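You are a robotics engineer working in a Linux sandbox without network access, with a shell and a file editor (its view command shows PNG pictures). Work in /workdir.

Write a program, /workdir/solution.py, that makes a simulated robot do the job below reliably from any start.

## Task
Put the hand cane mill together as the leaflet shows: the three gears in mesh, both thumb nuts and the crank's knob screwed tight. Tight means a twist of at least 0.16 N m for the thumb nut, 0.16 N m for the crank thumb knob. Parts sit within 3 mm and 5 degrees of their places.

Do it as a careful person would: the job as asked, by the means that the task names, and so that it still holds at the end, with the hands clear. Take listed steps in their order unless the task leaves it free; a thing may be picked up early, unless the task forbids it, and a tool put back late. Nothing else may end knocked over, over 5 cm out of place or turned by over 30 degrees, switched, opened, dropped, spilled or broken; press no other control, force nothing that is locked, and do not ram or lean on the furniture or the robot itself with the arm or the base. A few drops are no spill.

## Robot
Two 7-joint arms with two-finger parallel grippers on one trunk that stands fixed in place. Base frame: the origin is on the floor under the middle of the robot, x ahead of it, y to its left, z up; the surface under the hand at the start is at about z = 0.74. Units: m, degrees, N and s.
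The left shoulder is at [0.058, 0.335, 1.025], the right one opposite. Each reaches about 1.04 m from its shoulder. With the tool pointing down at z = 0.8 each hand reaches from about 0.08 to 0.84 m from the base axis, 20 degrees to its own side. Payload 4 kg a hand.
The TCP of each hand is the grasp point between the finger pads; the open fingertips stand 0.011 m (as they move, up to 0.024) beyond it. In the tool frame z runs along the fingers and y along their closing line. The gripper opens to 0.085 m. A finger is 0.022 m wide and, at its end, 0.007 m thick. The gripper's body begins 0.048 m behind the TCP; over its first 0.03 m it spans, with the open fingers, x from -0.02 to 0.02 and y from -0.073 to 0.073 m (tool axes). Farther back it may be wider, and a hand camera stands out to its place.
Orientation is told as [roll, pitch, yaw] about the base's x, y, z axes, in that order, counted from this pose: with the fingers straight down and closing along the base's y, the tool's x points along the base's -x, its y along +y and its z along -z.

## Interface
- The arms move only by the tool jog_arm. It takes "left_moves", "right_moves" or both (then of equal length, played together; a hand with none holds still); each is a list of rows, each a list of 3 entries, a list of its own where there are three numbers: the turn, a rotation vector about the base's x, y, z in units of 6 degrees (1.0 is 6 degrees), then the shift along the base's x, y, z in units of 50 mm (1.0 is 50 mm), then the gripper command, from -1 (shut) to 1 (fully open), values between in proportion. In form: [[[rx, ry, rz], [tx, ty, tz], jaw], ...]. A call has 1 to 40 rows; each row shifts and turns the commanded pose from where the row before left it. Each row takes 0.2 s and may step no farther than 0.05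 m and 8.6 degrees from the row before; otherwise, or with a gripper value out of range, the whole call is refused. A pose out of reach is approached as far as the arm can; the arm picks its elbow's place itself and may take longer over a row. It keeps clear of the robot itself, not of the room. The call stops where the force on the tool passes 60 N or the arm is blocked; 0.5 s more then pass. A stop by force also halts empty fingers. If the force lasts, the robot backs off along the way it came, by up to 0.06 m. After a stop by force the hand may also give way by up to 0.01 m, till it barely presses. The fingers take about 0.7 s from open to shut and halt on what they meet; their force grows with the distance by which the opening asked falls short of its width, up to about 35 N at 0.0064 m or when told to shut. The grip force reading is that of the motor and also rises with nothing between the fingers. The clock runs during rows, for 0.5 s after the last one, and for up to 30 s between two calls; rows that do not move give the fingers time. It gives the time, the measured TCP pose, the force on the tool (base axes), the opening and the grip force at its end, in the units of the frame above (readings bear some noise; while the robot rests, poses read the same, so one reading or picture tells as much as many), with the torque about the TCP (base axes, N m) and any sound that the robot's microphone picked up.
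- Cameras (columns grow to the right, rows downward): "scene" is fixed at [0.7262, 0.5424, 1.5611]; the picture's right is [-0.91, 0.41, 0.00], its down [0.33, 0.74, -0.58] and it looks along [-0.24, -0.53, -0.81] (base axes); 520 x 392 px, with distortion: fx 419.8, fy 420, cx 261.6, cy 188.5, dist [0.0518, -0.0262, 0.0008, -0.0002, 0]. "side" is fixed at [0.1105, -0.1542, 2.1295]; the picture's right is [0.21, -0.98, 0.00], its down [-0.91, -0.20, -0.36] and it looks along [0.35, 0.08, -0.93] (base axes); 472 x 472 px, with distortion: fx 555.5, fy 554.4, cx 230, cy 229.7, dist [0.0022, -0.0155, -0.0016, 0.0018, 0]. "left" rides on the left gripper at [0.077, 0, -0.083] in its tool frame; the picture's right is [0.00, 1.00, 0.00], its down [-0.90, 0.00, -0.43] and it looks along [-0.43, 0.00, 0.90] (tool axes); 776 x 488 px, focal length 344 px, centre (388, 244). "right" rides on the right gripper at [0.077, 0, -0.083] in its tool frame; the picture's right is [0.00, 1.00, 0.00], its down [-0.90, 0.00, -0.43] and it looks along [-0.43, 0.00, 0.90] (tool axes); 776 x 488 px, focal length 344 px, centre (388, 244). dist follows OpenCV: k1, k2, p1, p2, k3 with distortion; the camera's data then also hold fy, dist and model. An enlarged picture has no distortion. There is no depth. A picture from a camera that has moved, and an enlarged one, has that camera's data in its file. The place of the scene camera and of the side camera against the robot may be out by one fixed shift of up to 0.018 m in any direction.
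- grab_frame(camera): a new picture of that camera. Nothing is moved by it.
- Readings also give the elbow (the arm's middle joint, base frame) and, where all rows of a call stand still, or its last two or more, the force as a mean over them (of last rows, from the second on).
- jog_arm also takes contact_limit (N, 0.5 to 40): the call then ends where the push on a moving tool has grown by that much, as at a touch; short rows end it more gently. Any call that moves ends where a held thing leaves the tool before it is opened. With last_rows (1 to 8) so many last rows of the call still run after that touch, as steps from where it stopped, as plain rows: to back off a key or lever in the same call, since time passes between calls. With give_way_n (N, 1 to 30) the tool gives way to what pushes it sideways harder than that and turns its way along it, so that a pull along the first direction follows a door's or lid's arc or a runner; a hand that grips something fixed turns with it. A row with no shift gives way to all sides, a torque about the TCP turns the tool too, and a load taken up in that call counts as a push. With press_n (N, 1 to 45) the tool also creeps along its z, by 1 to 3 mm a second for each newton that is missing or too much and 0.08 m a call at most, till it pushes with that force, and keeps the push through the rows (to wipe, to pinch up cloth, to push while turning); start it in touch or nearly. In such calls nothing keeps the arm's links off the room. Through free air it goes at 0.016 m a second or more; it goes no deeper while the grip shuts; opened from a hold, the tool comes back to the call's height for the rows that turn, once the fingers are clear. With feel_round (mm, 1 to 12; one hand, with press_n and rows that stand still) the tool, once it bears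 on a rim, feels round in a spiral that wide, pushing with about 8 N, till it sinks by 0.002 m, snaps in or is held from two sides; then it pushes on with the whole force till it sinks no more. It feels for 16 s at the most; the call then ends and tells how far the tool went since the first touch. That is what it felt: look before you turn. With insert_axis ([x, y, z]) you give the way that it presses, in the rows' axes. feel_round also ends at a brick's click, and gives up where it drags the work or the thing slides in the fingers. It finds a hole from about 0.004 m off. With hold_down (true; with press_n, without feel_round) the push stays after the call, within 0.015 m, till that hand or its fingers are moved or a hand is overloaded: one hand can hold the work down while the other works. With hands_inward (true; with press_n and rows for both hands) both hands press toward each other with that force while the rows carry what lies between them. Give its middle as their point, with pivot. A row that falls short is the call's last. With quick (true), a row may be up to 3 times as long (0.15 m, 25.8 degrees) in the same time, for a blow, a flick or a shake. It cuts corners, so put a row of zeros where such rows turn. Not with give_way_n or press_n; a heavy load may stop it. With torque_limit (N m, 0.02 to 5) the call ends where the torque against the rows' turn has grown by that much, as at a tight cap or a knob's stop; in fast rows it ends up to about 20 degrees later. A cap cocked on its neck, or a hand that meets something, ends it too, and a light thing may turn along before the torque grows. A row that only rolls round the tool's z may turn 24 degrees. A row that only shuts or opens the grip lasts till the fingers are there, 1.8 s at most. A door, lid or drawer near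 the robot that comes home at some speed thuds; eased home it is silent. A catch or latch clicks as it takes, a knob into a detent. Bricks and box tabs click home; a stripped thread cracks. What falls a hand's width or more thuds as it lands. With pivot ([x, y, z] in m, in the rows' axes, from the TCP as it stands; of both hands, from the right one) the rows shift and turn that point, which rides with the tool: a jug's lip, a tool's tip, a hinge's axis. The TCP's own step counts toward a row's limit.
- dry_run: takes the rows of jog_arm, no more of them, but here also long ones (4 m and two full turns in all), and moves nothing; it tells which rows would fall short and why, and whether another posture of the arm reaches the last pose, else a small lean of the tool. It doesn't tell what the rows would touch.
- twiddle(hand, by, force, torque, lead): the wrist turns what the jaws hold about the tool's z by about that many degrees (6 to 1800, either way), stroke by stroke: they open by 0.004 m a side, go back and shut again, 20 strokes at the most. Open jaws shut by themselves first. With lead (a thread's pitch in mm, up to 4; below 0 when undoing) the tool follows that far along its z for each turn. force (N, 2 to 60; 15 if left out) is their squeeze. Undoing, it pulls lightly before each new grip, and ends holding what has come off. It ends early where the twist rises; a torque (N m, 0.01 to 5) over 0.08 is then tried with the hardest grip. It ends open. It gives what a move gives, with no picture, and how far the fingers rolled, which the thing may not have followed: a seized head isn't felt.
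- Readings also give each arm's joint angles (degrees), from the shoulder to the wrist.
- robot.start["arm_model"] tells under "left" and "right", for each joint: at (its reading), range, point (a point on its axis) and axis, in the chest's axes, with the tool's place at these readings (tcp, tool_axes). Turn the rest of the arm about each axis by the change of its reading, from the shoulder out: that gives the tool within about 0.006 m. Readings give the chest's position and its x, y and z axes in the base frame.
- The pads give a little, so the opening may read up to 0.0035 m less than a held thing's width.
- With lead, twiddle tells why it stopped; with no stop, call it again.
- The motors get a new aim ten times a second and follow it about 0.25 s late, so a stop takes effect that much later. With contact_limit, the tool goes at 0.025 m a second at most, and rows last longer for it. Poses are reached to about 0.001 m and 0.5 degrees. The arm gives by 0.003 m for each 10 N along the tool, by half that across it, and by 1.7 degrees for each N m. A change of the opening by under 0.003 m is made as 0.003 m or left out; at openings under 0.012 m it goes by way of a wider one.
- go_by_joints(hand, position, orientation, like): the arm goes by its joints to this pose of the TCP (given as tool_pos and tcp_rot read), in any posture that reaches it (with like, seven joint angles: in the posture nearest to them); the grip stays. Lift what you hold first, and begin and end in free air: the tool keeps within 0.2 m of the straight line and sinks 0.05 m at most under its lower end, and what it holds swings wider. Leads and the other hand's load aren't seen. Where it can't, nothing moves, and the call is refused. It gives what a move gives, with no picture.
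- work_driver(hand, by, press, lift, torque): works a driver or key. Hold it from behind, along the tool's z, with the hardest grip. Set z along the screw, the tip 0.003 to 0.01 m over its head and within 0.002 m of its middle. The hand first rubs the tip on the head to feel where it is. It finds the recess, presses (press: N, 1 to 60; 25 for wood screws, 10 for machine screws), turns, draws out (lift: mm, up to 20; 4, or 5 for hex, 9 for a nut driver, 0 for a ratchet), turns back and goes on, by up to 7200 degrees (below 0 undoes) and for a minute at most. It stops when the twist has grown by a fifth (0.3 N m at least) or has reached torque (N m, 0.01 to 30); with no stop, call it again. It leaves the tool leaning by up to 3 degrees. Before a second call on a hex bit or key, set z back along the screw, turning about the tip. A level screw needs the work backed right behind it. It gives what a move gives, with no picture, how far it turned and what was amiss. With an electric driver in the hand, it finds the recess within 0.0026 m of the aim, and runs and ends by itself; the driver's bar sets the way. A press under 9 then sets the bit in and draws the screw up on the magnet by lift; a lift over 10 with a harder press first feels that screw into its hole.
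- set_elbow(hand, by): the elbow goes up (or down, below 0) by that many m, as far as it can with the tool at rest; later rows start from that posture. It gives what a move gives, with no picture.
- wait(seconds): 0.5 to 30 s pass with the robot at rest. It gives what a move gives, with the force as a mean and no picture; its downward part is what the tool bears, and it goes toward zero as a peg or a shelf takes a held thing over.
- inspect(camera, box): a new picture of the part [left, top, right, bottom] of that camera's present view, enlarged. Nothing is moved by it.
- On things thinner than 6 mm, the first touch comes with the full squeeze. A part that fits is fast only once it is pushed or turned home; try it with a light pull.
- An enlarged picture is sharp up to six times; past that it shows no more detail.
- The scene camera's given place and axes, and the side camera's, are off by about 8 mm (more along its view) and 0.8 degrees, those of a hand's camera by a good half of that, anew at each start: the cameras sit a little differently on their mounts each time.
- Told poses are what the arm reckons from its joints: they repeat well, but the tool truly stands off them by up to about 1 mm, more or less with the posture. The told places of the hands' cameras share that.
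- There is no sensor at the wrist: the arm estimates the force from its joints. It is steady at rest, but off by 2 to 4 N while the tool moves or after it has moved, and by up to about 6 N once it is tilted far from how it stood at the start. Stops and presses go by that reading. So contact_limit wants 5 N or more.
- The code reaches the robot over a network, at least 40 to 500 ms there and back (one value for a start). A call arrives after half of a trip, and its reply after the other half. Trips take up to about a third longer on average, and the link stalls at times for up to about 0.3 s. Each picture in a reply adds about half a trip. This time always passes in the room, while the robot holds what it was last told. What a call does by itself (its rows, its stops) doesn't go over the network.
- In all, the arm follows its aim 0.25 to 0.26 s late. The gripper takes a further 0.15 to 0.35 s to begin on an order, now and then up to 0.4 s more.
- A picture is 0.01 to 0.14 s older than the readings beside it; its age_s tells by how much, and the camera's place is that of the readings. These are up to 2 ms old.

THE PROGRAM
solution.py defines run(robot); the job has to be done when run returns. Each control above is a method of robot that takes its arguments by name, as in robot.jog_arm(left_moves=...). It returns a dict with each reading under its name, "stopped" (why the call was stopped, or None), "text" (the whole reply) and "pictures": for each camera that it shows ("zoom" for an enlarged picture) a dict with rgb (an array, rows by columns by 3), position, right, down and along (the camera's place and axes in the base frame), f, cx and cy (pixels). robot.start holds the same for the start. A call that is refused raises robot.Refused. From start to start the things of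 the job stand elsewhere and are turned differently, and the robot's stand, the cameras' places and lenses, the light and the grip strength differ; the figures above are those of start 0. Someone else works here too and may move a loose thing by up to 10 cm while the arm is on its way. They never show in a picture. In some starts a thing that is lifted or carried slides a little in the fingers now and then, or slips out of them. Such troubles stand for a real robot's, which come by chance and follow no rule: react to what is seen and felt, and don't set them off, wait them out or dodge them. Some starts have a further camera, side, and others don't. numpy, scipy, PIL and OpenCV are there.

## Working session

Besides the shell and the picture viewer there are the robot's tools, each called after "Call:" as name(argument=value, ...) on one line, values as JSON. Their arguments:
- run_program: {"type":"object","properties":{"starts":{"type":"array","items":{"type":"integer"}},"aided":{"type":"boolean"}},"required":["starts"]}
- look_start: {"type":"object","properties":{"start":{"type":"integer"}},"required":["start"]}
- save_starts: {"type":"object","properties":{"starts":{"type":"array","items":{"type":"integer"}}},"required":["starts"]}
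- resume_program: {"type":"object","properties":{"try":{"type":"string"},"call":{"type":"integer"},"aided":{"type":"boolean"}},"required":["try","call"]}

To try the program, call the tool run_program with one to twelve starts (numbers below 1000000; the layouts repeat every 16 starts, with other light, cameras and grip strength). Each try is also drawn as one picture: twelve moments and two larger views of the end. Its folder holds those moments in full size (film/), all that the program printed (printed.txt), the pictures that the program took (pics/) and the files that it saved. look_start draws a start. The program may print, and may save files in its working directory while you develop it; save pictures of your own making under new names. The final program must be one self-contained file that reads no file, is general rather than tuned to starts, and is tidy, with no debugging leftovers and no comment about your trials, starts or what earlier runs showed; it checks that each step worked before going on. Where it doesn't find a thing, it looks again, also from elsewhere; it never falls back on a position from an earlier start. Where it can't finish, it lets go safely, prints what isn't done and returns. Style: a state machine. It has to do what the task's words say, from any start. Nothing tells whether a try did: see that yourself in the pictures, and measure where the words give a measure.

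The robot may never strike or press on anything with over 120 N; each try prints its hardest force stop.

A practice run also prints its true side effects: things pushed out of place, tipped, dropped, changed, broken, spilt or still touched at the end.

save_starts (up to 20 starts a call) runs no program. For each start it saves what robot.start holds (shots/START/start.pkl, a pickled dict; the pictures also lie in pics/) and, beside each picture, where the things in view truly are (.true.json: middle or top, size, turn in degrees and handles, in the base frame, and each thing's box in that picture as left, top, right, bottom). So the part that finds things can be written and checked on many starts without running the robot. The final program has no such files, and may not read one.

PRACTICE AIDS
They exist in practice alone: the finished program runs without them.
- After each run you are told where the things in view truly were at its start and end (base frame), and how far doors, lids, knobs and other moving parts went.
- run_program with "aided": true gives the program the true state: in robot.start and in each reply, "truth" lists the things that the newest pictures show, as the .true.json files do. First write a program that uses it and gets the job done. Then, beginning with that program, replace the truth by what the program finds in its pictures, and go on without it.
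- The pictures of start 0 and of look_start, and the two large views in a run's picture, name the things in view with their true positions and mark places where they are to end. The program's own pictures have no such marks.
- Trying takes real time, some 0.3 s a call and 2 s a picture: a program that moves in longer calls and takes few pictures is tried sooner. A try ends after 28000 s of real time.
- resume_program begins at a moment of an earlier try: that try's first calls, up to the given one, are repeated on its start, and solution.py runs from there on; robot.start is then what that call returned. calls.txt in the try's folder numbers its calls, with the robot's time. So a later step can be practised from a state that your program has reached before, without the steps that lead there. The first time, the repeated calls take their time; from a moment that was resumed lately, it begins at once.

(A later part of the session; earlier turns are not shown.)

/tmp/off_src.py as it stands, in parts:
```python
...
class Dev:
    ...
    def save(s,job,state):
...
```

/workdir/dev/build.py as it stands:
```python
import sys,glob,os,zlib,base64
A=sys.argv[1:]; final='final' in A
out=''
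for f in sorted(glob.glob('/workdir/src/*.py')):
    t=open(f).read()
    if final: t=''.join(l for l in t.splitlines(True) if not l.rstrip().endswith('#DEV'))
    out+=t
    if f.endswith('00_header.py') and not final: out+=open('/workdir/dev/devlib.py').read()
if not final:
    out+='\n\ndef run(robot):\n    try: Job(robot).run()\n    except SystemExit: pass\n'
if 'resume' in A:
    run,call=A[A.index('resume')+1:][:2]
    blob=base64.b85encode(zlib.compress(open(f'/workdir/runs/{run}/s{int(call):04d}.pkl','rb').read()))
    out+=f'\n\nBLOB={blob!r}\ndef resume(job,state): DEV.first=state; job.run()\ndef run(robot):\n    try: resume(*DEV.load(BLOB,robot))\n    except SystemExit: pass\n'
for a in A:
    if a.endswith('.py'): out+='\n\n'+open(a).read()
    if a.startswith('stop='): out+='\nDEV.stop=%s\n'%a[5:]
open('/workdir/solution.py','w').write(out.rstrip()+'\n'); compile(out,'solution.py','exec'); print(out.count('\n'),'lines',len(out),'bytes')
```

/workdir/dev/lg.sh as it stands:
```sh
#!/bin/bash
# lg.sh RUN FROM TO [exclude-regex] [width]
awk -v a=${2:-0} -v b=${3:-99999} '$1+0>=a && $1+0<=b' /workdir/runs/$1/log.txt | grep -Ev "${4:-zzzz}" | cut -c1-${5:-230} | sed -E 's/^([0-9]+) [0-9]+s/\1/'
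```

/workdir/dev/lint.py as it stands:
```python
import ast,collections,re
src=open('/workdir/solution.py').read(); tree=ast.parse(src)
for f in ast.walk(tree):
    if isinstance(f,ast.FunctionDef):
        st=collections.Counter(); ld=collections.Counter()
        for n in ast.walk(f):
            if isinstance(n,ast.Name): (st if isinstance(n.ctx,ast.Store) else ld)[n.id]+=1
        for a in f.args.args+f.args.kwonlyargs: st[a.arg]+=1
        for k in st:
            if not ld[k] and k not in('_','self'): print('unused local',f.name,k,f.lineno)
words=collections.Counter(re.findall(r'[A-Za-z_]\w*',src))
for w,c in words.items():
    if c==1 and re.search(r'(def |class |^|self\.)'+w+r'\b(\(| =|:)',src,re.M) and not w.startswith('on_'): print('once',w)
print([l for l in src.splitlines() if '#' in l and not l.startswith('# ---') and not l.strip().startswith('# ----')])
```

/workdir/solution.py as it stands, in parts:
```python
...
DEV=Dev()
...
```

```bash
cd /workdir; ls runs | tail -5; dev/lg.sh 029_start183 1155 1400 'held|refit|exam|identify' 200 | head -70; head -c 300 solution.py; grep -c BLOB solution.py
```

```text
027_start188
027_start190
027_start191
028_start188
029_start183
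1155 == PASS brass gear cpu 3
1155 meeting 5.54 22 [477.43 29.14 873.89] [-0.00 -0.97 -0.26] [-0.00 0.97 -0.26]
1166 shut 21.60 [34.80] [-0.13 0.02 -0.08] [0.40 -3.50 1.60]
1169    dry left hand would fall short: row 18, 19, 20 (row 18: joint 5, 7 at its end (1 is at the shoulder); short by 0.014 m and 4.0 degrees; another posture of the arm reaches the last pose)
1170    dry left hand would fall short: row 20, 21, 22 (row 20: joint 5, 7 at its end (1 is at the shoulder); short by 0.013 m and 4.0 degrees; another posture of the arm reaches the last pose)
1171    dry left hand would fall short: row 21, 22, 23 (row 21: joint 5, 7 at its end (1 is at the shoulder); short by 0.013 m and 4.0 degrees; another posture of the arm reaches the last pose)
1173 parked left [-35.00 22.10 -18.80 83.10 7.20 76.00 -4.20]
1174 == CARRY brass gear cpu 6
1174 placing 0.88 0.00
1177 == AIM brass gear cpu 6
1178 mill 0.50 [0.85 -0.93 0.30]
1179 square 0.85 159 72.14 was -17.52 [-0.26 -0.48 -1.08]
1181 == INSERT brass gear cpu 7
1183 down left 12.52 xy [-0.08 0.05] force [-1.00 -0.60 -0.80]
1186 down left -1.28 xy [-0.34 -0.55] force [-0.30 -1.70 -0.50]
1186 == RELEASE brass gear cpu 7
1188 == CHECK brass gear cpu 7
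1189 sitting 0.65 572 [0.35 -0.60 0.14] yaw -84.63 higher 0.64 [0.53 -0.43 0.78]
1189 == CHOOSE  cpu 8
1189 plan mill crank right cost 28.48 width 16 26 lean 0.26 at [613.27 -498.95 774.34] tilt 0.26
1189 == EXAMINE mill crank cpu 8
1198 plan mill crank right cost 8.16 width 24 34 lean 0.03 at [613.54 -499.26 775.91] tilt 0.03
1198 == TAKE mill crank cpu 13
1205 shut 24.00 [34.90] [-0.29 -0.38 0.46] [-2.30 -1.20 0.70]
1207 == CARRY mill crank cpu 14
1207 placing 4.66 2.00
1210 == AIM mill crank cpu 14
1211 mill 0.52 [1.58 -0.81 0.89]
1212 square 0.77 181 91.42 was -0.09 [-0.22 -0.46 -0.60]
1214 == INSERT mill crank cpu 15
1216 down left 1.41 xy [0.36 0.07] force [0.30 -1.00 -2.30]
1219 down left 1.61 xy [0.36 -0.23] force [1.10 -1.10 -3.70]
1219 == RELEASE mill crank cpu 15
1221 == CHECK mill crank cpu 15
1222 sitting 0.66 546 [0.21 -0.08 -0.24] yaw 0.34 higher 0.62 [0.24 -0.21 1.50]
1222 == CHOOSE  cpu 16
1222 plan crank thumb knob right cost 0.25 width 30 40 lean 0.05 at [648.84 -623.53 755.30] tilt 0.05
1222 == EXAMINE crank thumb knob cpu 16
1231 plan crank thumb knob right cost 0.32 width 30 40 lean 0.12 at [649.30 -623.60 756.79] tilt 0.12
1231 == TAKE crank thumb knob cpu 17
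1238 shut 30.00 [34.80] [-0.29 -0.05 0.41] [-1.00 -1.50 -0.60]
1240 == CARRY crank thumb knob cpu 17
1240 placing 5.22 0.00
1240 == STEADY crank thumb knob cpu 17
1246 steady 30.80 [0.01 -0.94 -0.34] [-0.00 0.34 -0.94] [-1.00 -0.80 1.60]
1246 == CARRY crank thumb knob cpu 17
1246 placing 5.22 0.00
1249 == AIM crank thumb knob cpu 17
1250 mill 0.37 [0.80 -1.20 0.65]
1252 == INSERT crank thumb knob cpu 18
1254 down left 5.45 xy [0.88 0.53] force [-1.70 0.00 3.50]
1254 == SCREW crank thumb knob cpu 18
1255    text twiddle fingers rolled: 120.0 | strokes: 2
1258 anew 0.32 30.00 [0.87 1.65 1.93] [-1.00 0.00 -1.00]
1259    text twiddle fingers rolled: 790.0 | strokes: 5
1262 anew 0.28 29.60 [0.70 0.33 1.13] [0.10 -2.30 -0.90]
1263    text twiddle fingers rolled: 720.0 | strokes: 5
1266 anew 0.22 29.60 [0.28 -0.13 -0.97] [-0.50 -1.20 -1.00]
1267    text twiddle fingers rolled: 681.0 | strokes: 6 | stopped: the twist at the wrist rose to the torque asked for
1273    text twiddle fingers rolled: 0.0 | strokes: 2 | stopped: the twist at the wrist rose to the torque asked for
1273 == RELEASE crank thumb knob cpu 19
1277 == CHECK crank thumb knob cpu 19
1278 sitting 0.72 182 [0.49 -0.47 -0.56] yaw 35.56 higher 0.70 [0.22 -1.10 1.18]
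1278 == CHOOSE  cpu 19
1278 == FINISH crank thumb knob cpu 19
1280 parked left [-32.40 21.60 -14.70 83.40 5.30 75.60 -2.90]
1282 parked right [-15.40 20.70 9.80 84.00 -3.40 75.60 5.00]
"""Assembles the hand cane mill in the order of its leaflet."""

import collections
import contextlib
import copy
import enum
import functools
import itertools

import cv2
import numpy as np
from scipy.optimize import least_squares
from scipy.spatial.transform import Rotation


# ---- development ai2
```

```bash
cd /workdir; python3 dev/build.py final; python3 dev/lint.py | tail -5; awk 'length>120' solution.py | wc -l; grep -c "DEV" solution.py; grep -n "open(\|truth" solution.py; cp -r src bak/src_i; cp solution.py bak/solution_i.py; python3 -c "import solution" && echo imports; rm -rf __pycache__; df -h /workdir | tail -1
```

```text
2825 lines 128431 bytes
once __getitem__
once __matmul__
once __call__
["# seat: the part's place on the base; entry: how far above it (mm) the part first meets the mill;", '# period: the turn about its axis after which the seat is the same (0 where any turn will do).']
0
0
imports
/dev/vda        252G   13G   69G  16% /
```

Call:
run_program(starts=[144,145,146,147,149,151,153,155,156,157,158])

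```text
start 144: the program ran to its end; ended at 1832 s after 839 calls; force stops 0; side effects: none; picture: runs/030_start144/film.png
truly, at the start (base frame, m): bronze bush middle [0.491, 0.281, 0.75], turned 171.0 degrees; long roller middle [0.831, 0.286, 0.807], turned 102.0 degrees; brass gear middle [0.446, -0.266, 0.751], turned 167.0 degrees; bronze bush middle [0.536, 0.225, 0.758], turned 165.0 degrees; short roller middle [0.722, 0.149, 0.803], turned -92.0 degrees; brass gear middle [0.413, -0.378, 0.751], turned -174.0 degrees; bronze bush middle [0.589, 0.093, 0.758], turned 178.0 degrees; short roller middle [0.73, 0.084, 0.803], turned -178.0 degrees; brass gear middle [0.563, -0.481, 0.759], turned -90.0 degrees; cane guide middle [0.668, 0.07, 0.779], turned -90.0 degrees; mill bridge middle [0.768, -0.395, 0.761], turned -90.0 degrees; spacer sleeve middle [0.779, 0.166, 0.783], turned -54.0 degrees; spacer sleeve middle [0.651, 0.131, 0.783], turned -176.0 degrees; mill crank middle [0.663, -0.349, 0.776], turned -90.0 degrees; thumb nut middle [0.526, 0.102, 0.755], turned 97.0 degrees; thumb nut middle [0.551, -0.291, 0.755], turned 53.0 degrees
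truly, at the end (base frame, m): bronze bush middle [0.697, -0.129, 0.768], turned 158.0 degrees; long roller middle [0.697, -0.129, 0.829], turned 86.0 degrees; brass gear middle [0.661, -0.099, 0.863], turned 116.0 degrees; bronze bush middle [0.661, -0.099, 0.768], turned 147.0 degrees; short roller middle [0.661, -0.16, 0.817], turned -172.0 degrees; brass gear middle [0.661, -0.16, 0.863], turned -173.0 degrees; bronze bush middle [0.661, -0.16, 0.768], turned -169.0 degrees; short roller middle [0.661, -0.099, 0.817], turned -159.0 degrees; brass gear middle [0.697, -0.129, 0.863], turned -92.0 degrees; cane guide middle [0.687, -0.069, 0.793], turned 59.0 degrees; mill bridge middle [0.679, -0.129, 0.845], turned -90.0 degrees; spacer sleeve middle [0.678, -0.047, 0.805], turned -78.0 degrees; spacer sleeve middle [0.678, -0.212, 0.805], turned -164.0 degrees; mill crank middle [0.697, -0.133, 0.902], turned -89.0 degrees; thumb nut middle [0.679, -0.211, 0.857], turned -62.0 degrees; thumb nut middle [0.679, -0.047, 0.857], turned -41.0 degrees
carry: the cane guide has shifted in the fingers
carry: the left arm was stopped: stopped in row 5 (left hand): the held thing left the tool; the commanded pose is now the measured one
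carry: the right arm was stopped: stopped in row 11 (right hand): the held thing left the tool; the commanded pose is now the measured one
take: the right arm was stopped: stopped in row 6 (right hand): the held thing left the tool; the commanded pose is now the measured one

start 145: the program ran to its end; ended at 1865 s after 753 calls; force stops 0; side effects: none; picture: runs/030_start145/film.png
truly, at the start (base frame, m): bronze bush middle [0.626, 0.191, 0.758], turned 8.0 degrees; long roller middle [0.888, 0.269, 0.807], turned 136.0 degrees; brass gear middle [0.433, -0.317, 0.751], turned 162.0 degrees; bronze bush middle [0.542, 0.147, 0.75], turned -164.0 degrees; short roller middle [0.722, 0.138, 0.803], turned -106.0 degrees; brass gear middle [0.605, -0.369, 0.759], turned 55.0 degrees; bronze bush middle [0.52, -0.091, 0.75], turned -15.0 degrees; short roller middle [0.84, 0.012, 0.803], turned 93.0 degrees; brass gear middle [0.676, -0.516, 0.759], turned 7.0 degrees; cane guide middle [0.718, 0.07, 0.779], turned -90.0 degrees; mill bridge middle [0.818, -0.395, 0.761], turned -90.0 degrees; spacer sleeve middle [0.738, 0.262, 0.783], turned -73.0 degrees; spacer sleeve middle [0.696, 0.248, 0.783], turned -4.0 degrees; mill crank middle [0.707, -0.329, 0.776], turned -77.0 degrees; thumb nut middle [0.445, -0.241, 0.747], turned 63.0 degrees; thumb nut middle [0.547, 0.0, 0.749], turned -172.0 degrees
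truly, at the end (base frame, m): bronze bush middle [0.711, -0.098, 0.768], turned -15.0 degrees; long roller middle [0.747, -0.13, 0.829], turned 86.0 degrees; brass gear middle [0.71, -0.16, 0.863], turned -174.0 degrees; short roller middle [0.71, -0.161, 0.817], turned -172.0 degrees; brass gear middle [0.712, -0.098, 0.863], turned 22.0 degrees; bronze bush middle [0.747, -0.129, 0.768], turned 103.0 degrees; short roller middle [0.712, -0.098, 0.817], turned 27.0 degrees; brass gear middle [0.747, -0.13, 0.863], turned -3.0 degrees; cane guide middle [0.759, -0.08, 0.801], turned -42.0 degrees; mill bridge middle [0.729, -0.13, 0.845], turned -90.0 degrees; spacer sleeve middle [0.729, -0.048, 0.805], turned -111.0 degrees; spacer sleeve middle [0.728, -0.212, 0.805], turned 0.0 degrees; mill crank middle [0.747, -0.134, 0.902], turned -89.0 degrees; thumb nut middle [0.729, -0.212, 0.857], turned -74.0 degrees; thumb nut middle [0.729, -0.048, 0.857], turned -74.0 degrees; crank thumb knob middle [0.747, -0.13, 0.895], turned 152.0 degrees

start 146: the program ran to its end; ended at 1905 s after 737 calls; force stops 0; side effects: none; picture: runs/030_start146/film.png
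truly, at the start (base frame, m): bronze bush middle [0.442, 0.18, 0.75], turned 113.0 degrees; long roller middle [0.601, 0.083, 0.77], turned 99.0 degrees; brass gear middle [0.388, -0.333, 0.751], turned 14.0 degrees; bronze bush middle [0.357, 0.081, 0.75], turned 107.0 degrees; short roller middle [0.674, 0.198, 0.803], turned -90.0 degrees; brass gear middle [0.489, -0.451, 0.759], turned 162.0 degrees; bronze bush middle [0.488, 0.006, 0.758], turned -136.0 degrees; short roller middle [0.745, -0.234, 0.803], turned -138.0 degrees; brass gear middle [0.545, -0.546, 0.759], turned -95.0 degrees; cane guide middle [0.618, 0.02, 0.779], turned -90.0 degrees; mill bridge middle [0.718, -0.445, 0.761], turned -90.0 degrees; spacer sleeve middle [0.58, 0.207, 0.783], turned 155.0 degrees; spacer sleeve middle [0.628, 0.209, 0.783], turned -71.0 degrees; mill crank middle [0.613, -0.399, 0.776], turned -90.0 degrees; thumb nut middle [0.441, -0.111, 0.747], turned -96.0 degrees; thumb nut middle [0.438, -0.187, 0.747], turned -140.0 degrees
truly, at the end (base frame, m): bronze bush middle [0.647, -0.179, 0.768], turned 151.0 degrees; long roller middle [0.647, -0.179, 0.829], turned -97.0 degrees; brass gear middle [0.611, -0.21, 0.863], turned 9.0 degrees; bronze bush middle [0.611, -0.21, 0.768], turned 21.0 degrees; short roller middle [0.611, -0.148, 0.817], turned -153.0 degrees; brass gear middle [0.611, -0.148, 0.863], turned 116.0 degrees; bronze bush middle [0.611, -0.148, 0.768], turned -147.0 degrees; short roller middle [0.611, -0.21, 0.817], turned -172.0 degrees; brass gear middle [0.647, -0.179, 0.863], turned -94.0 degrees; cane guide middle [0.66, -0.13, 0.801], turned 140.0 degrees; mill bridge middle [0.629, -0.18, 0.845], turned -90.0 degrees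; spacer sleeve middle [0.629, -0.262, 0.805], turned 155.0 degrees; spacer sleeve middle [0.629, -0.097, 0.805], turned -100.0 degrees; mill crank middle [0.647, -0.183, 0.902], turned -91.0 degrees; thumb nut middle [0.629, -0.262, 0.857], turned 151.0 degrees; thumb nut middle [0.629, -0.098, 0.857], turned 105.0 degrees

start 147: the program ran to its end; ended at 2264 s after 923 calls; force stops 0; side effects: none; picture: runs/030_start147/film.png
truly, at the start (base frame, m): bronze bush middle [0.528, 0.177, 0.758], turned 101.0 degrees; long roller middle [0.85, 0.159, 0.807], turned -122.0 degrees; brass gear middle [0.43, -0.041, 0.751], turned -25.0 degrees; bronze bush middle [0.402, 0.164, 0.75], turned 120.0 degrees; short roller middle [0.686, 0.245, 0.803], turned 2.0 degrees; brass gear middle [0.544, -0.363, 0.759], turned 171.0 degrees; bronze bush middle [0.439, 0.043, 0.75], turned -139.0 degrees; short roller middle [0.679, 0.131, 0.77], turned -156.0 degrees; brass gear middle [0.535, -0.457, 0.759], turned -99.0 degrees; cane guide middle [0.618, 0.07, 0.779], turned -90.0 degrees; mill bridge middle [0.718, -0.395, 0.761], turned -90.0 degrees; spacer sleeve middle [0.761, 0.141, 0.783], turned 152.0 degrees; spacer sleeve middle [0.64, 0.159, 0.783], turned 146.0 degrees; mill crank middle [0.593, -0.271, 0.776], turned -176.0 degrees; thumb nut middle [0.548, 0.04, 0.755], turned -35.0 degrees; thumb nut middle [0.447, -0.164, 0.749], turned -150.0 degrees
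truly, at the end (base frame, m): bronze bush middle [0.647, -0.129, 0.768], turned 93.0 degrees; long roller middle [0.647, -0.129, 0.829], turned 176.0 degrees; brass gear middle [0.611, -0.161, 0.863], turned 10.0 degrees; bronze bush middle [0.611, -0.161, 0.768], turned 121.0 degrees; short roller middle [0.611, -0.161, 0.817], turned 3.0 degrees; brass gear middle [0.611, -0.098, 0.863], turned 115.0 degrees; bronze bush middle [0.611, -0.098, 0.768], turned -166.0 degrees; short roller middle [0.611, -0.098, 0.817], turned 28.0 degrees; brass gear middle [0.646, -0.13, 0.863], turned -94.0 degrees; cane guide middle [0.66, -0.08, 0.801], turned 139.0 degrees; mill bridge middle [0.629, -0.13, 0.845], turned -90.0 degrees; spacer sleeve middle [0.628, -0.212, 0.805], turned 60.0 degrees; spacer sleeve middle [0.629, -0.047, 0.805], turned -84.0 degrees; mill crank middle [0.647, -0.133, 0.902], turned -88.0 degrees; thumb nut middle [0.629, -0.211, 0.857], turned 171.0 degrees; thumb nut middle [0.629, -0.047, 0.857], turned -173.0 degrees
carry: the right arm was stopped: stopped in row 8 (right hand): the held thing left the tool; the commanded pose is now the measured one
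carry: the left arm was stopped: stopped in row 5 (left hand): the held thing left the tool; the commanded pose is now the measured one
carry: the right arm was stopped: stopped in row 5 (right hand): the held thing left the tool; the commanded pose is now the measured one

start 149: the program ran to its end; ended at 2078 s after 840 calls; force stops 0; side effects: none; picture: runs/030_start149/film.png
truly, at the start (base frame, m): bronze bush middle [0.412, 0.169, 0.75], turned 175.0 degrees; long roller middle [0.788, 0.083, 0.807], turned -28.0 degrees; brass gear middle [0.394, -0.051, 0.751], turned 168.0 degrees; bronze bush middle [0.479, 0.1, 0.758], turned 167.0 degrees; short roller middle [0.65, 0.238, 0.795], turned 20.0 degrees; brass gear middle [0.489, -0.455, 0.759], turned -57.0 degrees; bronze bush middle [0.424, -0.195, 0.75], turned 62.0 degrees; short roller middle [0.745, -0.25, 0.803], turned 49.0 degrees; brass gear middle [0.541, -0.553, 0.759], turned 16.0 degrees; cane guide middle [0.618, 0.02, 0.779], turned -90.0 degrees; mill bridge middle [0.718, -0.445, 0.761], turned -90.0 degrees; spacer sleeve middle [0.774, 0.143, 0.783], turned -155.0 degrees; spacer sleeve middle [0.709, 0.194, 0.783], turned 177.0 degrees; mill crank middle [0.613, -0.399, 0.776], turned -90.0 degrees; thumb nut middle [0.533, -0.008, 0.755], turned 30.0 degrees; thumb nut middle [0.388, 0.011, 0.747], turned -88.0 degrees
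truly, at the end (base frame, m): bronze bush middle [0.647, -0.18, 0.768], turned -89.0 degrees; long roller middle [0.647, -0.18, 0.829], turned -95.0 degrees; brass gear middle [0.611, -0.211, 0.863], turned -172.0 degrees; bronze bush middle [0.611, -0.21, 0.768], turned 92.0 degrees; short roller middle [0.611, -0.15, 0.817], turned 22.0 degrees; brass gear middle [0.612, -0.15, 0.863], turned -65.0 degrees; bronze bush middle [0.611, -0.149, 0.768], turned 52.0 degrees; short roller middle [0.611, -0.211, 0.817], turned 93.0 degrees; brass gear middle [0.647, -0.18, 0.863], turned -3.0 degrees; cane guide middle [0.66, -0.13, 0.801], turned 139.0 degrees; mill bridge middle [0.629, -0.18, 0.845], turned -90.0 degrees; spacer sleeve middle [0.629, -0.098, 0.805], turned -178.0 degrees; spacer sleeve middle [0.628, -0.262, 0.805], turned -129.0 degrees; mill crank middle [0.647, -0.184, 0.902], turned -88.0 degrees; thumb nut middle [0.629, -0.098, 0.857], turned -87.0 degrees; thumb nut middle [0.629, -0.262, 0.857], turned 113.0 degrees
take: the right arm was stopped: stopped in row 6 (right hand): the held thing left the tool; the commanded pose is now the measured one
take: the thumb nut is not between the fingers
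examine: a part has been moved
aim: the brass gear has shifted in the fingers
carry: the brass gear has shifted in the fingers

start 151: the program ran to its end; ended at 1694 s after 749 calls; force stops 0; side effects: none; picture: runs/030_start151/film.png
truly, at the start (base frame, m): bronze bush middle [0.476, 0.082, 0.758], turned 33.0 degrees; long roller middle [0.67, 0.137, 0.807], turned 121.0 degrees; brass gear middle [0.438, -0.404, 0.755], turned 140.0 degrees; bronze bush middle [0.503, -0.011, 0.758], turned 87.0 degrees; short roller middle [0.742, 0.201, 0.762], turned 180.0 degrees; brass gear middle [0.56, -0.627, 0.759], turned 40.0 degrees; bronze bush middle [0.474, -0.061, 0.758], turned -133.0 degrees; short roller middle [0.745, -0.07, 0.803], turned -165.0 degrees; brass gear middle [0.373, -0.545, 0.751], turned -74.0 degrees; cane guide middle [0.618, -0.08, 0.779], turned -90.0 degrees; mill bridge middle [0.718, -0.545, 0.761], turned -90.0 degrees; spacer sleeve middle [0.7, 0.006, 0.783], turned 126.0 degrees; spacer sleeve middle [0.635, -0.033, 0.783], turned -79.0 degrees; mill crank middle [0.613, -0.499, 0.776], turned -90.0 degrees; thumb nut middle [0.468, -0.282, 0.755], turned -14.0 degrees; thumb nut middle [0.394, -0.168, 0.747], turned 82.0 degrees
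truly, at the end (base frame, m): bronze bush middle [0.611, -0.311, 0.768], turned -30.0 degrees; long roller middle [0.647, -0.279, 0.829], turned 85.0 degrees; brass gear middle [0.611, -0.31, 0.863], turned -174.0 degrees; bronze bush middle [0.611, -0.248, 0.768], turned 56.0 degrees; short roller middle [0.611, -0.248, 0.817], turned 112.0 degrees; brass gear middle [0.647, -0.279, 0.863], turned 88.0 degrees; bronze bush middle [0.647, -0.279, 0.768], turned -140.0 degrees; short roller middle [0.611, -0.311, 0.817], turned -177.0 degrees; brass gear middle [0.611, -0.248, 0.863], turned -66.0 degrees; cane guide middle [0.66, -0.23, 0.801], turned 139.0 degrees; mill bridge middle [0.628, -0.28, 0.845], turned -90.0 degrees; spacer sleeve middle [0.629, -0.197, 0.805], turned 135.0 degrees; spacer sleeve middle [0.629, -0.362, 0.805], turned -126.0 degrees; mill crank middle [0.647, -0.283, 0.902], turned -90.0 degrees; thumb nut middle [0.629, -0.362, 0.857], turned -168.0 degrees; thumb nut middle [0.629, -0.198, 0.857], turned -73.0 degrees
carry: the cane guide has shifted in the fingers
carry: the mill bridge has shifted in the fingers
carry: the mill crank has shifted in the fingers

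start 153: the program ran to its end; ended at 1991 s after 735 calls; force stops 0; side effects: none; picture: runs/030_start153/film.png
truly, at the start (base frame, m): bronze bush middle [0.534, 0.086, 0.758], turned -1.0 degrees; long roller middle [0.794, 0.207, 0.807], turned 34.0 degrees; brass gear middle [0.445, -0.229, 0.756], turned -114.0 degrees; bronze bush middle [0.468, 0.131, 0.758], turned 50.0 degrees; short roller middle [0.583, 0.299, 0.762], turned -179.0 degrees; brass gear middle [0.443, -0.424, 0.756], turned -11.0 degrees; bronze bush middle [0.495, -0.013, 0.758], turned 78.0 degrees; short roller middle [0.666, -0.013, 0.803], turned 111.0 degrees; brass gear middle [0.513, -0.531, 0.759], turned -90.0 degrees; cane guide middle [0.618, 0.02, 0.779], turned -90.0 degrees; mill bridge middle [0.718, -0.445, 0.761], turned -90.0 degrees; spacer sleeve middle [0.642, 0.239, 0.775], turned -148.0 degrees; spacer sleeve middle [0.768, 0.116, 0.783], turned -166.0 degrees; mill crank middle [0.613, -0.399, 0.776], turned -90.0 degrees; thumb nut middle [0.439, -0.008, 0.747], turned -59.0 degrees; thumb nut middle [0.452, -0.089, 0.752], turned 131.0 degrees
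truly, at the end (base frame, m): bronze bush middle [0.61, -0.211, 0.768], turned -59.0 degrees; long roller middle [0.647, -0.179, 0.829], turned 86.0 degrees; brass gear middle [0.61, -0.149, 0.863], turned -155.0 degrees; bronze bush middle [0.61, -0.149, 0.768], turned 19.0 degrees; short roller middle [0.61, -0.149, 0.817], turned 27.0 degrees; brass gear middle [0.61, -0.211, 0.863], turned 7.0 degrees; bronze bush middle [0.647, -0.179, 0.768], turned 77.0 degrees; short roller middle [0.61, -0.211, 0.817], turned 93.0 degrees; brass gear middle [0.646, -0.18, 0.863], turned -93.0 degrees; cane guide middle [0.66, -0.13, 0.801], turned -40.0 degrees; mill bridge middle [0.628, -0.18, 0.845], turned -90.0 degrees; spacer sleeve middle [0.628, -0.262, 0.805], turned -143.0 degrees; spacer sleeve middle [0.628, -0.098, 0.805], turned 171.0 degrees; mill crank middle [0.647, -0.184, 0.902], turned -88.0 degrees; thumb nut middle [0.628, -0.262, 0.857], turned 178.0 degrees; thumb nut middle [0.628, -0.098, 0.857], turned 143.0 degrees

start 155: the program ran to its end; ended at 1814 s after 746 calls; force stops 0; side effects: none; picture: runs/030_start155/film.png
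truly, at the start (base frame, m): bronze bush middle [0.46, 0.197, 0.758], turned 11.0 degrees; long roller middle [0.717, 0.125, 0.815], turned 105.0 degrees; brass gear middle [0.537, -0.344, 0.759], turned 115.0 degrees; bronze bush middle [0.541, 0.211, 0.758], turned 27.0 degrees; short roller middle [0.731, 0.277, 0.762], turned -7.0 degrees; brass gear middle [0.447, -0.442, 0.757], turned 39.0 degrees; bronze bush middle [0.448, -0.145, 0.752], turned 112.0 degrees; short roller middle [0.744, -0.049, 0.803], turned -25.0 degrees; brass gear middle [0.534, -0.459, 0.759], turned -161.0 degrees; cane guide middle [0.618, 0.02, 0.779], turned -90.0 degrees; mill bridge middle [0.718, -0.445, 0.761], turned -90.0 degrees; spacer sleeve middle [0.62, 0.199, 0.783], turned -93.0 degrees; spacer sleeve middle [0.721, 0.053, 0.783], turned -109.0 degrees; mill crank middle [0.613, -0.399, 0.776], turned -90.0 degrees; thumb nut middle [0.531, 0.001, 0.755], turned 5.0 degrees; thumb nut middle [0.464, -0.09, 0.755], turned 72.0 degrees
truly, at the end (base frame, m): bronze bush middle [0.611, -0.211, 0.768], turned -59.0 degrees; long roller middle [0.647, -0.179, 0.829], turned 83.0 degrees; brass gear middle [0.612, -0.149, 0.863], turned 115.0 degrees; bronze bush middle [0.611, -0.148, 0.768], turned 5.0 degrees; short roller middle [0.611, -0.148, 0.817], turned -68.0 degrees; brass gear middle [0.612, -0.211, 0.863], turned 101.0 degrees; bronze bush middle [0.647, -0.179, 0.768], turned -45.0 degrees; short roller middle [0.611, -0.211, 0.817], turned 8.0 degrees; brass gear middle [0.647, -0.179, 0.863], turned -94.0 degrees; cane guide middle [0.66, -0.13, 0.801], turned 138.0 degrees; mill bridge middle [0.629, -0.179, 0.845], turned -90.0 degrees; spacer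 sleeve middle [0.629, -0.098, 0.805], turned -121.0 degrees; spacer sleeve middle [0.629, -0.262, 0.805], turned -91.0 degrees; mill crank middle [0.647, -0.183, 0.902], turned -91.0 degrees; thumb nut middle [0.629, -0.098, 0.857], turned -115.0 degrees; thumb nut middle [0.628, -0.262, 0.857], turned -84.0 degrees
aim: the brass gear has shifted in the fingers
carry: the mill crank has shifted in the fingers

start 156: the program ran to its end; ended at 1917 s after 838 calls; force stops 0; side effects: none; picture: runs/030_start156/film.png
truly, at the start (base frame, m): bronze bush middle [0.514, 0.195, 0.758], turned 87.0 degrees; long roller middle [0.723, 0.088, 0.815], turned -172.0 degrees; brass gear middle [0.505, -0.267, 0.758], turned -96.0 degrees; bronze bush middle [0.591, 0.239, 0.752], turned 129.0 degrees; short roller middle [0.731, 0.156, 0.803], turned 85.0 degrees; brass gear middle [0.556, -0.464, 0.759], turned 15.0 degrees; bronze bush middle [0.464, -0.004, 0.75], turned -15.0 degrees; short roller middle [0.793, -0.044, 0.803], turned 160.0 degrees; brass gear middle [0.463, -0.434, 0.751], turned 97.0 degrees; cane guide middle [0.668, 0.02, 0.779], turned -90.0 degrees; mill bridge middle [0.768, -0.445, 0.761], turned -90.0 degrees; spacer sleeve middle [0.843, 0.206, 0.775], turned -159.0 degrees; spacer sleeve middle [0.641, 0.206, 0.783], turned 135.0 degrees; mill crank middle [0.663, -0.399, 0.776], turned -90.0 degrees; thumb nut middle [0.524, -0.1, 0.755], turned 50.0 degrees; thumb nut middle [0.438, -0.335, 0.747], turned -75.0 degrees
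truly, at the end (base frame, m): bronze bush middle [0.661, -0.211, 0.768], turned 26.0 degrees; long roller middle [0.698, -0.179, 0.829], turned 175.0 degrees; brass gear middle [0.661, -0.211, 0.863], turned -174.0 degrees; bronze bush middle [0.661, -0.149, 0.768], turned -3.0 degrees; short roller middle [0.662, -0.149, 0.817], turned 28.0 degrees; brass gear middle [0.697, -0.179, 0.863], turned -1.0 degrees; bronze bush middle [0.698, -0.179, 0.768], turned 105.0 degrees; short roller middle [0.661, -0.211, 0.817], turned 98.0 degrees; brass gear middle [0.662, -0.149, 0.863], turned 114.0 degrees; cane guide middle [0.711, -0.13, 0.801], turned 139.0 degrees; mill bridge middle [0.679, -0.18, 0.845], turned -90.0 degrees; spacer sleeve middle [0.679, -0.098, 0.805], turned -176.0 degrees; spacer sleeve middle [0.679, -0.261, 0.805], turned 143.0 degrees; mill crank middle [0.698, -0.183, 0.902], turned -88.0 degrees; thumb nut middle [0.679, -0.262, 0.857], turned -100.0 degrees; thumb nut middle [0.679, -0.098, 0.857], turned 170.0 degrees
take: the brass gear is not between the fingers
examine: the brass gear is not where it was

start 157: the program ran to its end; ended at 1974 s after 812 calls; force stops 0; side effects: none; picture: runs/030_start157/film.png
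truly, at the start (base frame, m): bronze bush middle [0.443, 0.241, 0.75], turned -89.0 degrees; long roller middle [0.868, 0.092, 0.762], turned 90.0 degrees; brass gear middle [0.426, -0.253, 0.751], turned 151.0 degrees; bronze bush middle [0.446, 0.093, 0.75], turned 111.0 degrees; short roller middle [0.669, 0.204, 0.803], turned 43.0 degrees; brass gear middle [0.466, -0.448, 0.759], turned -67.0 degrees; bronze bush middle [0.552, 0.028, 0.758], turned -146.0 degrees; short roller middle [0.832, -0.048, 0.762], turned 22.0 degrees; brass gear middle [0.538, -0.533, 0.759], turned 78.0 degrees; cane guide middle [0.618, 0.02, 0.779], turned -90.0 degrees; mill bridge middle [0.718, -0.445, 0.761], turned -90.0 degrees; spacer sleeve middle [0.792, 0.232, 0.775], turned 14.0 degrees; spacer sleeve middle [0.764, 0.151, 0.783], turned -148.0 degrees; mill crank middle [0.632, -0.393, 0.776], turned -94.0 degrees; thumb nut middle [0.5, -0.051, 0.755], turned 56.0 degrees; thumb nut middle [0.549, -0.348, 0.755], turned -65.0 degrees
truly, at the end (base frame, m): bronze bush middle [0.647, -0.179, 0.768], turned -109.0 degrees; long roller middle [0.647, -0.18, 0.829], turned -6.0 degrees; brass gear middle [0.611, -0.211, 0.863], turned -175.0 degrees; bronze bush middle [0.611, -0.148, 0.768], turned 98.0 degrees; short roller middle [0.611, -0.211, 0.817], turned 9.0 degrees; brass gear middle [0.611, -0.149, 0.863], turned -65.0 degrees; bronze bush middle [0.611, -0.211, 0.768], turned 148.0 degrees; short roller middle [0.611, -0.149, 0.817], turned 118.0 degrees; brass gear middle [0.647, -0.18, 0.863], turned 88.0 degrees; cane guide middle [0.659, -0.13, 0.801], turned 139.0 degrees; mill bridge middle [0.628, -0.18, 0.845], turned -90.0 degrees; spacer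 sleeve middle [0.628, -0.097, 0.805], turned -19.0 degrees; spacer sleeve middle [0.629, -0.262, 0.805], turned -111.0 degrees; mill crank middle [0.647, -0.184, 0.902], turned -90.0 degrees; thumb nut middle [0.628, -0.262, 0.857], turned -101.0 degrees; thumb nut middle [0.629, -0.098, 0.857], turned -176.0 degrees
aim: the long roller has shifted in the fingers
take: the brass gear is not between the fingers
examine: the brass gear is not where it was
carry: the brass gear has shifted in the fingers

start 158: the program ran to its end; ended at 1814 s after 758 calls; force stops 0; side effects: none; picture: runs/030_start158/film.png
truly, at the start (base frame, m): bronze bush middle [0.409, 0.205, 0.75], turned 130.0 degrees; long roller middle [0.622, 0.213, 0.77], turned 68.0 degrees; brass gear middle [0.45, -0.204, 0.757], turned 162.0 degrees; bronze bush middle [0.366, 0.095, 0.75], turned 113.0 degrees; short roller middle [0.793, 0.12, 0.795], turned -118.0 degrees; brass gear middle [0.505, -0.515, 0.759], turned -94.0 degrees; bronze bush middle [0.505, 0.022, 0.758], turned -57.0 degrees; short roller middle [0.754, -0.022, 0.803], turned -177.0 degrees; brass gear middle [0.34, -0.429, 0.751], turned -103.0 degrees; cane guide middle [0.618, 0.02, 0.779], turned -90.0 degrees; mill bridge middle [0.718, -0.445, 0.761], turned -90.0 degrees; spacer sleeve middle [0.56, 0.27, 0.748], turned -84.0 degrees; spacer sleeve middle [0.656, 0.104, 0.783], turned -36.0 degrees; mill crank middle [0.613, -0.399, 0.776], turned -90.0 degrees; thumb nut middle [0.573, 0.038, 0.755], turned -150.0 degrees; thumb nut middle [0.496, -0.134, 0.755], turned -64.0 degrees
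truly, at the end (base frame, m): bronze bush middle [0.647, -0.179, 0.768], turned -29.0 degrees; long roller middle [0.647, -0.179, 0.829], turned 84.0 degrees; brass gear middle [0.61, -0.21, 0.863], turned -174.0 degrees; bronze bush middle [0.61, -0.21, 0.768], turned 118.0 degrees; short roller middle [0.611, -0.148, 0.817], turned -153.0 degrees; brass gear middle [0.647, -0.179, 0.863], turned -94.0 degrees; bronze bush middle [0.611, -0.148, 0.768], turned -72.0 degrees; short roller middle [0.61, -0.21, 0.817], turned -171.0 degrees; brass gear middle [0.611, -0.148, 0.863], turned -155.0 degrees; cane guide middle [0.659, -0.13, 0.801], turned 140.0 degrees; mill bridge middle [0.629, -0.18, 0.845], turned -90.0 degrees; spacer sleeve middle [0.629, -0.098, 0.805], turned -59.0 degrees; spacer sleeve middle [0.629, -0.261, 0.805], turned -38.0 degrees; mill crank middle [0.647, -0.184, 0.902], turned -90.0 degrees; thumb nut middle [0.629, -0.262, 0.857], turned 61.0 degrees; thumb nut middle [0.629, -0.098, 0.857], turned 179.0 degrees
```

```bash
cd /workdir; ls runs/030_start144 runs/030_start144/film; ls runs/030_start144/pics | wc -l; ls runs/030_start144/pics | sed -n '1,200p' | grep png | tr '\n' ' '; cat dev/mont.py
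```

```text
runs/030_start144:
calls.txt
film
film.png
pics
printed.txt
solution.py

runs/030_start144/film:
00_0s.png
01_41s.png
02_102s.png
03_179s.png
04_250s.png
05_355s.png
06_552s.png
07_766s.png
08_1026s.png
09_1235s.png
10_1522s.png
11_1832s.png
466
000_left.png 000_right.png 000_scene.png 000_side.png 008_right.png 010_zoom.png 015_zoom.png 019_zoom.png 023_zoom.png 027_zoom.png 030_right.png 034_right.png 037_right.png 041_right.png 044_right.png 048_right.png 051_right.png 055_right.png 058_right.png 063_zoom.png 068_zoom.png 071_zoom.png 075_zoom.png 078_zoom.png 082_left.png 085_left.png 089_left.png 092_left.png 096_left.png 099_left.png 107_zoom.png 108_right.png 111_zoom.png 112_right.png 117_zoom.png 123_zoom.png 128_zoom.png 134_zoom.png 135_zoom.png 137_zoom.png 143_zoom.png 148_zoom.png 149_right.png 152_zoom.png 153_right.png 157_zoom.png 163_zoom.png 166_zoom.png 167_zoom.png 170_zoom.png 191_zoom.png 195_zoom.png 196_right.png 200_zoom.png 201_right.png 205_zoom.png 210_zoom.png 214_zoom.png 215_zoom.png 217_zoom.png 232_zoom.png 236_zoom.png 237_right.png 241_zoom.png 242_right.png 246_zoom.png 251_zoom.png 255_zoom.png 256_zoom.png 258_zoom.png 275_zoom.png 281_zoom.png 282_left.png 285_zoom.png 286_left.png 291_zoom.png 296_zoom.png 299_zoom.png 300_zoom.png 302_zoom.png 310_zoom.png 314_zoom.png 315_left.png 318_zoom.png 319_left.png 324_zoom.png 329_zoom.png 340_left.png 344_left.png 347_left.png 351_zoom.png 352_left.png 355_zoom.png 356_left.png 361_zoom.png 366_zoom.png 369_zoom.png 370_zoom.png 372_zoom.png 377_zoom.png import sys,glob
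from PIL import Image
def mont(files,cols,out,scale=1.0):
    ims=[Image.open(f).convert('RGB') for f in files]
    w=max(i.width for i in ims); h=max(i.height for i in ims)
    M=Image.new('RGB',(w*cols,h*((len(ims)+cols-1)//cols)))
    for k,i in enumerate(ims): M.paste(i,((k%cols)*w,(k//cols)*h))
    if scale!=1: M=M.resize((int(M.width*scale),int(M.height*scale)),Image.LANCZOS)
    M.save(out)
if __name__=='__main__':
    import os; os.path.exists('/tmp/a.png') and os.remove('/tmp/a.png')
    d,cols,scale=sys.argv[1],int(sys.argv[2]),float(sys.argv[3])
    al=sorted(f for f in glob.glob(d+'/pics/*.png') if '/000_' not in f); fs=[al[int(n)] for n in sys.argv[4:]]
    mont(fs,cols,'/tmp/a.png',scale)
```

View /workdir/runs/030_start144/film.png

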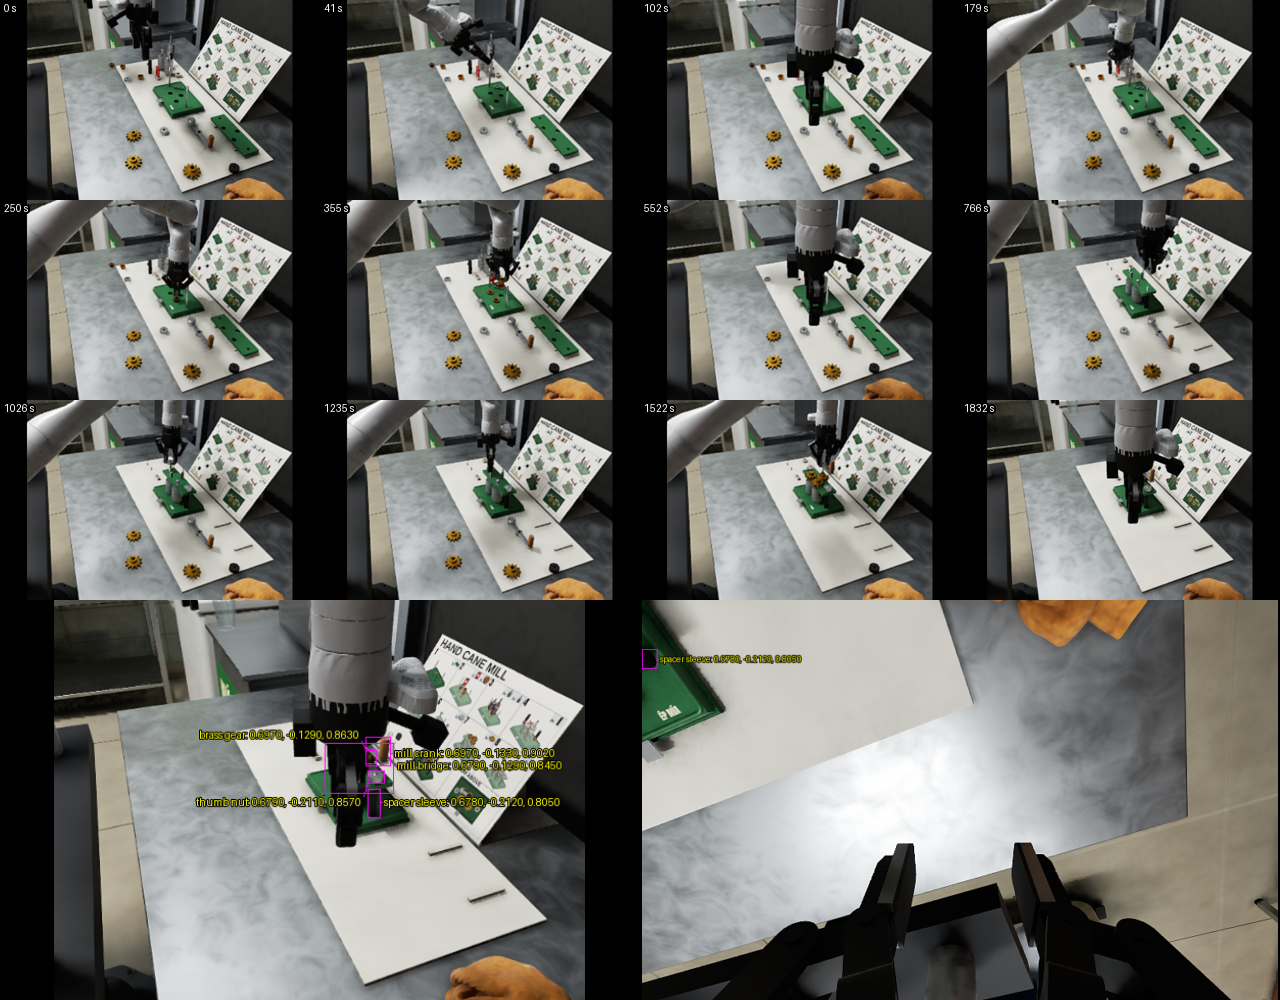

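```bash
cd /workdir; cat > dev/pm.py <<'EOF'
import sys,glob,os
from PIL import Image,ImageDraw
d,cols,scale=sys.argv[1],int(sys.argv[2]),float(sys.argv[3])
fs=[f for n in sys.argv[4:] for f in (glob.glob(f'/workdir/runs/{d}/pics/{int(n):03d}_*.png') if n.isdigit() else [n])]
W,H=int(776*scale),int(488*scale)
M=Image.new('RGB',(W*cols,H*((len(fs)+cols-1)//cols)))
for k,f in enumerate(fs):
    im=Image.open(f).convert('RGB').resize((W,H),Image.LANCZOS); ImageDraw.Draw(im).text((4,4),f.split('/')[-3][-3:]+' '+os.path.basename(f),fill=(255,255,0)); M.paste(im,((k%cols)*W,(k//cols)*H))
M.save('/tmp/a.png')
EOF
ls runs/030_start144/pics | grep png | sed -n '100,233p' | tr '\n' ' '; python3 dev/pm.py 030_start144 3 0.6 310 329 340 344 347 351 355 369 370 372 377
```

```text
377_zoom.png 382_zoom.png 383_left.png 386_zoom.png 387_left.png 391_zoom.png 396_zoom.png 399_zoom.png 400_zoom.png 402_zoom.png 410_zoom.png 414_zoom.png 417_zoom.png 424_zoom.png 425_right.png 428_zoom.png 429_right.png 433_zoom.png 438_zoom.png 441_zoom.png 442_zoom.png 444_zoom.png 452_zoom.png 458_zoom.png 459_left.png 462_zoom.png 463_left.png 467_zoom.png 472_zoom.png 476_zoom.png 477_zoom.png 479_zoom.png 491_zoom.png 497_zoom.png 498_right.png 501_zoom.png 502_right.png 506_zoom.png 511_zoom.png 515_zoom.png 516_zoom.png 518_zoom.png 523_zoom.png 527_zoom.png 528_right.png 531_zoom.png 532_right.png 536_zoom.png 541_zoom.png 545_zoom.png 546_zoom.png 548_zoom.png 575_zoom.png 579_zoom.png 580_right.png 583_zoom.png 584_right.png 588_zoom.png 593_zoom.png 596_zoom.png 597_zoom.png 600_zoom.png 629_zoom.png 633_zoom.png 634_right.png 637_zoom.png 638_right.png 642_zoom.png 647_zoom.png 650_zoom.png 651_zoom.png 652_zoom.png 654_zoom.png 665_zoom.png 669_zoom.png 670_right.png 673_zoom.png 674_right.png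 678_zoom.png 683_zoom.png 694_right.png 697_right.png 700_right.png 704_zoom.png 705_right.png 708_zoom.png 709_right.png 713_zoom.png 719_zoom.png 722_zoom.png 723_zoom.png 724_zoom.png 726_zoom.png 734_zoom.png 738_zoom.png 739_right.png 742_zoom.png 743_right.png 747_zoom.png 752_zoom.png 755_zoom.png 756_zoom.png 757_zoom.png 759_zoom.png 767_zoom.png 772_zoom.png 773_right.png 776_zoom.png 777_right.png 781_zoom.png 795_right.png 798_right.png 801_right.png 805_zoom.png 806_right.png 809_zoom.png 810_right.png 814_zoom.png 819_zoom.png 822_zoom.png 823_zoom.png 824_zoom.png 827_zoom.png 835_zoom.png 839_zoom.png 840_right.png 843_zoom.png 844_right.png 848_zoom.png 853_zoom.png 863_zoom.png 864_zoom.png 866_zoom.png 894_zoom.png 
```

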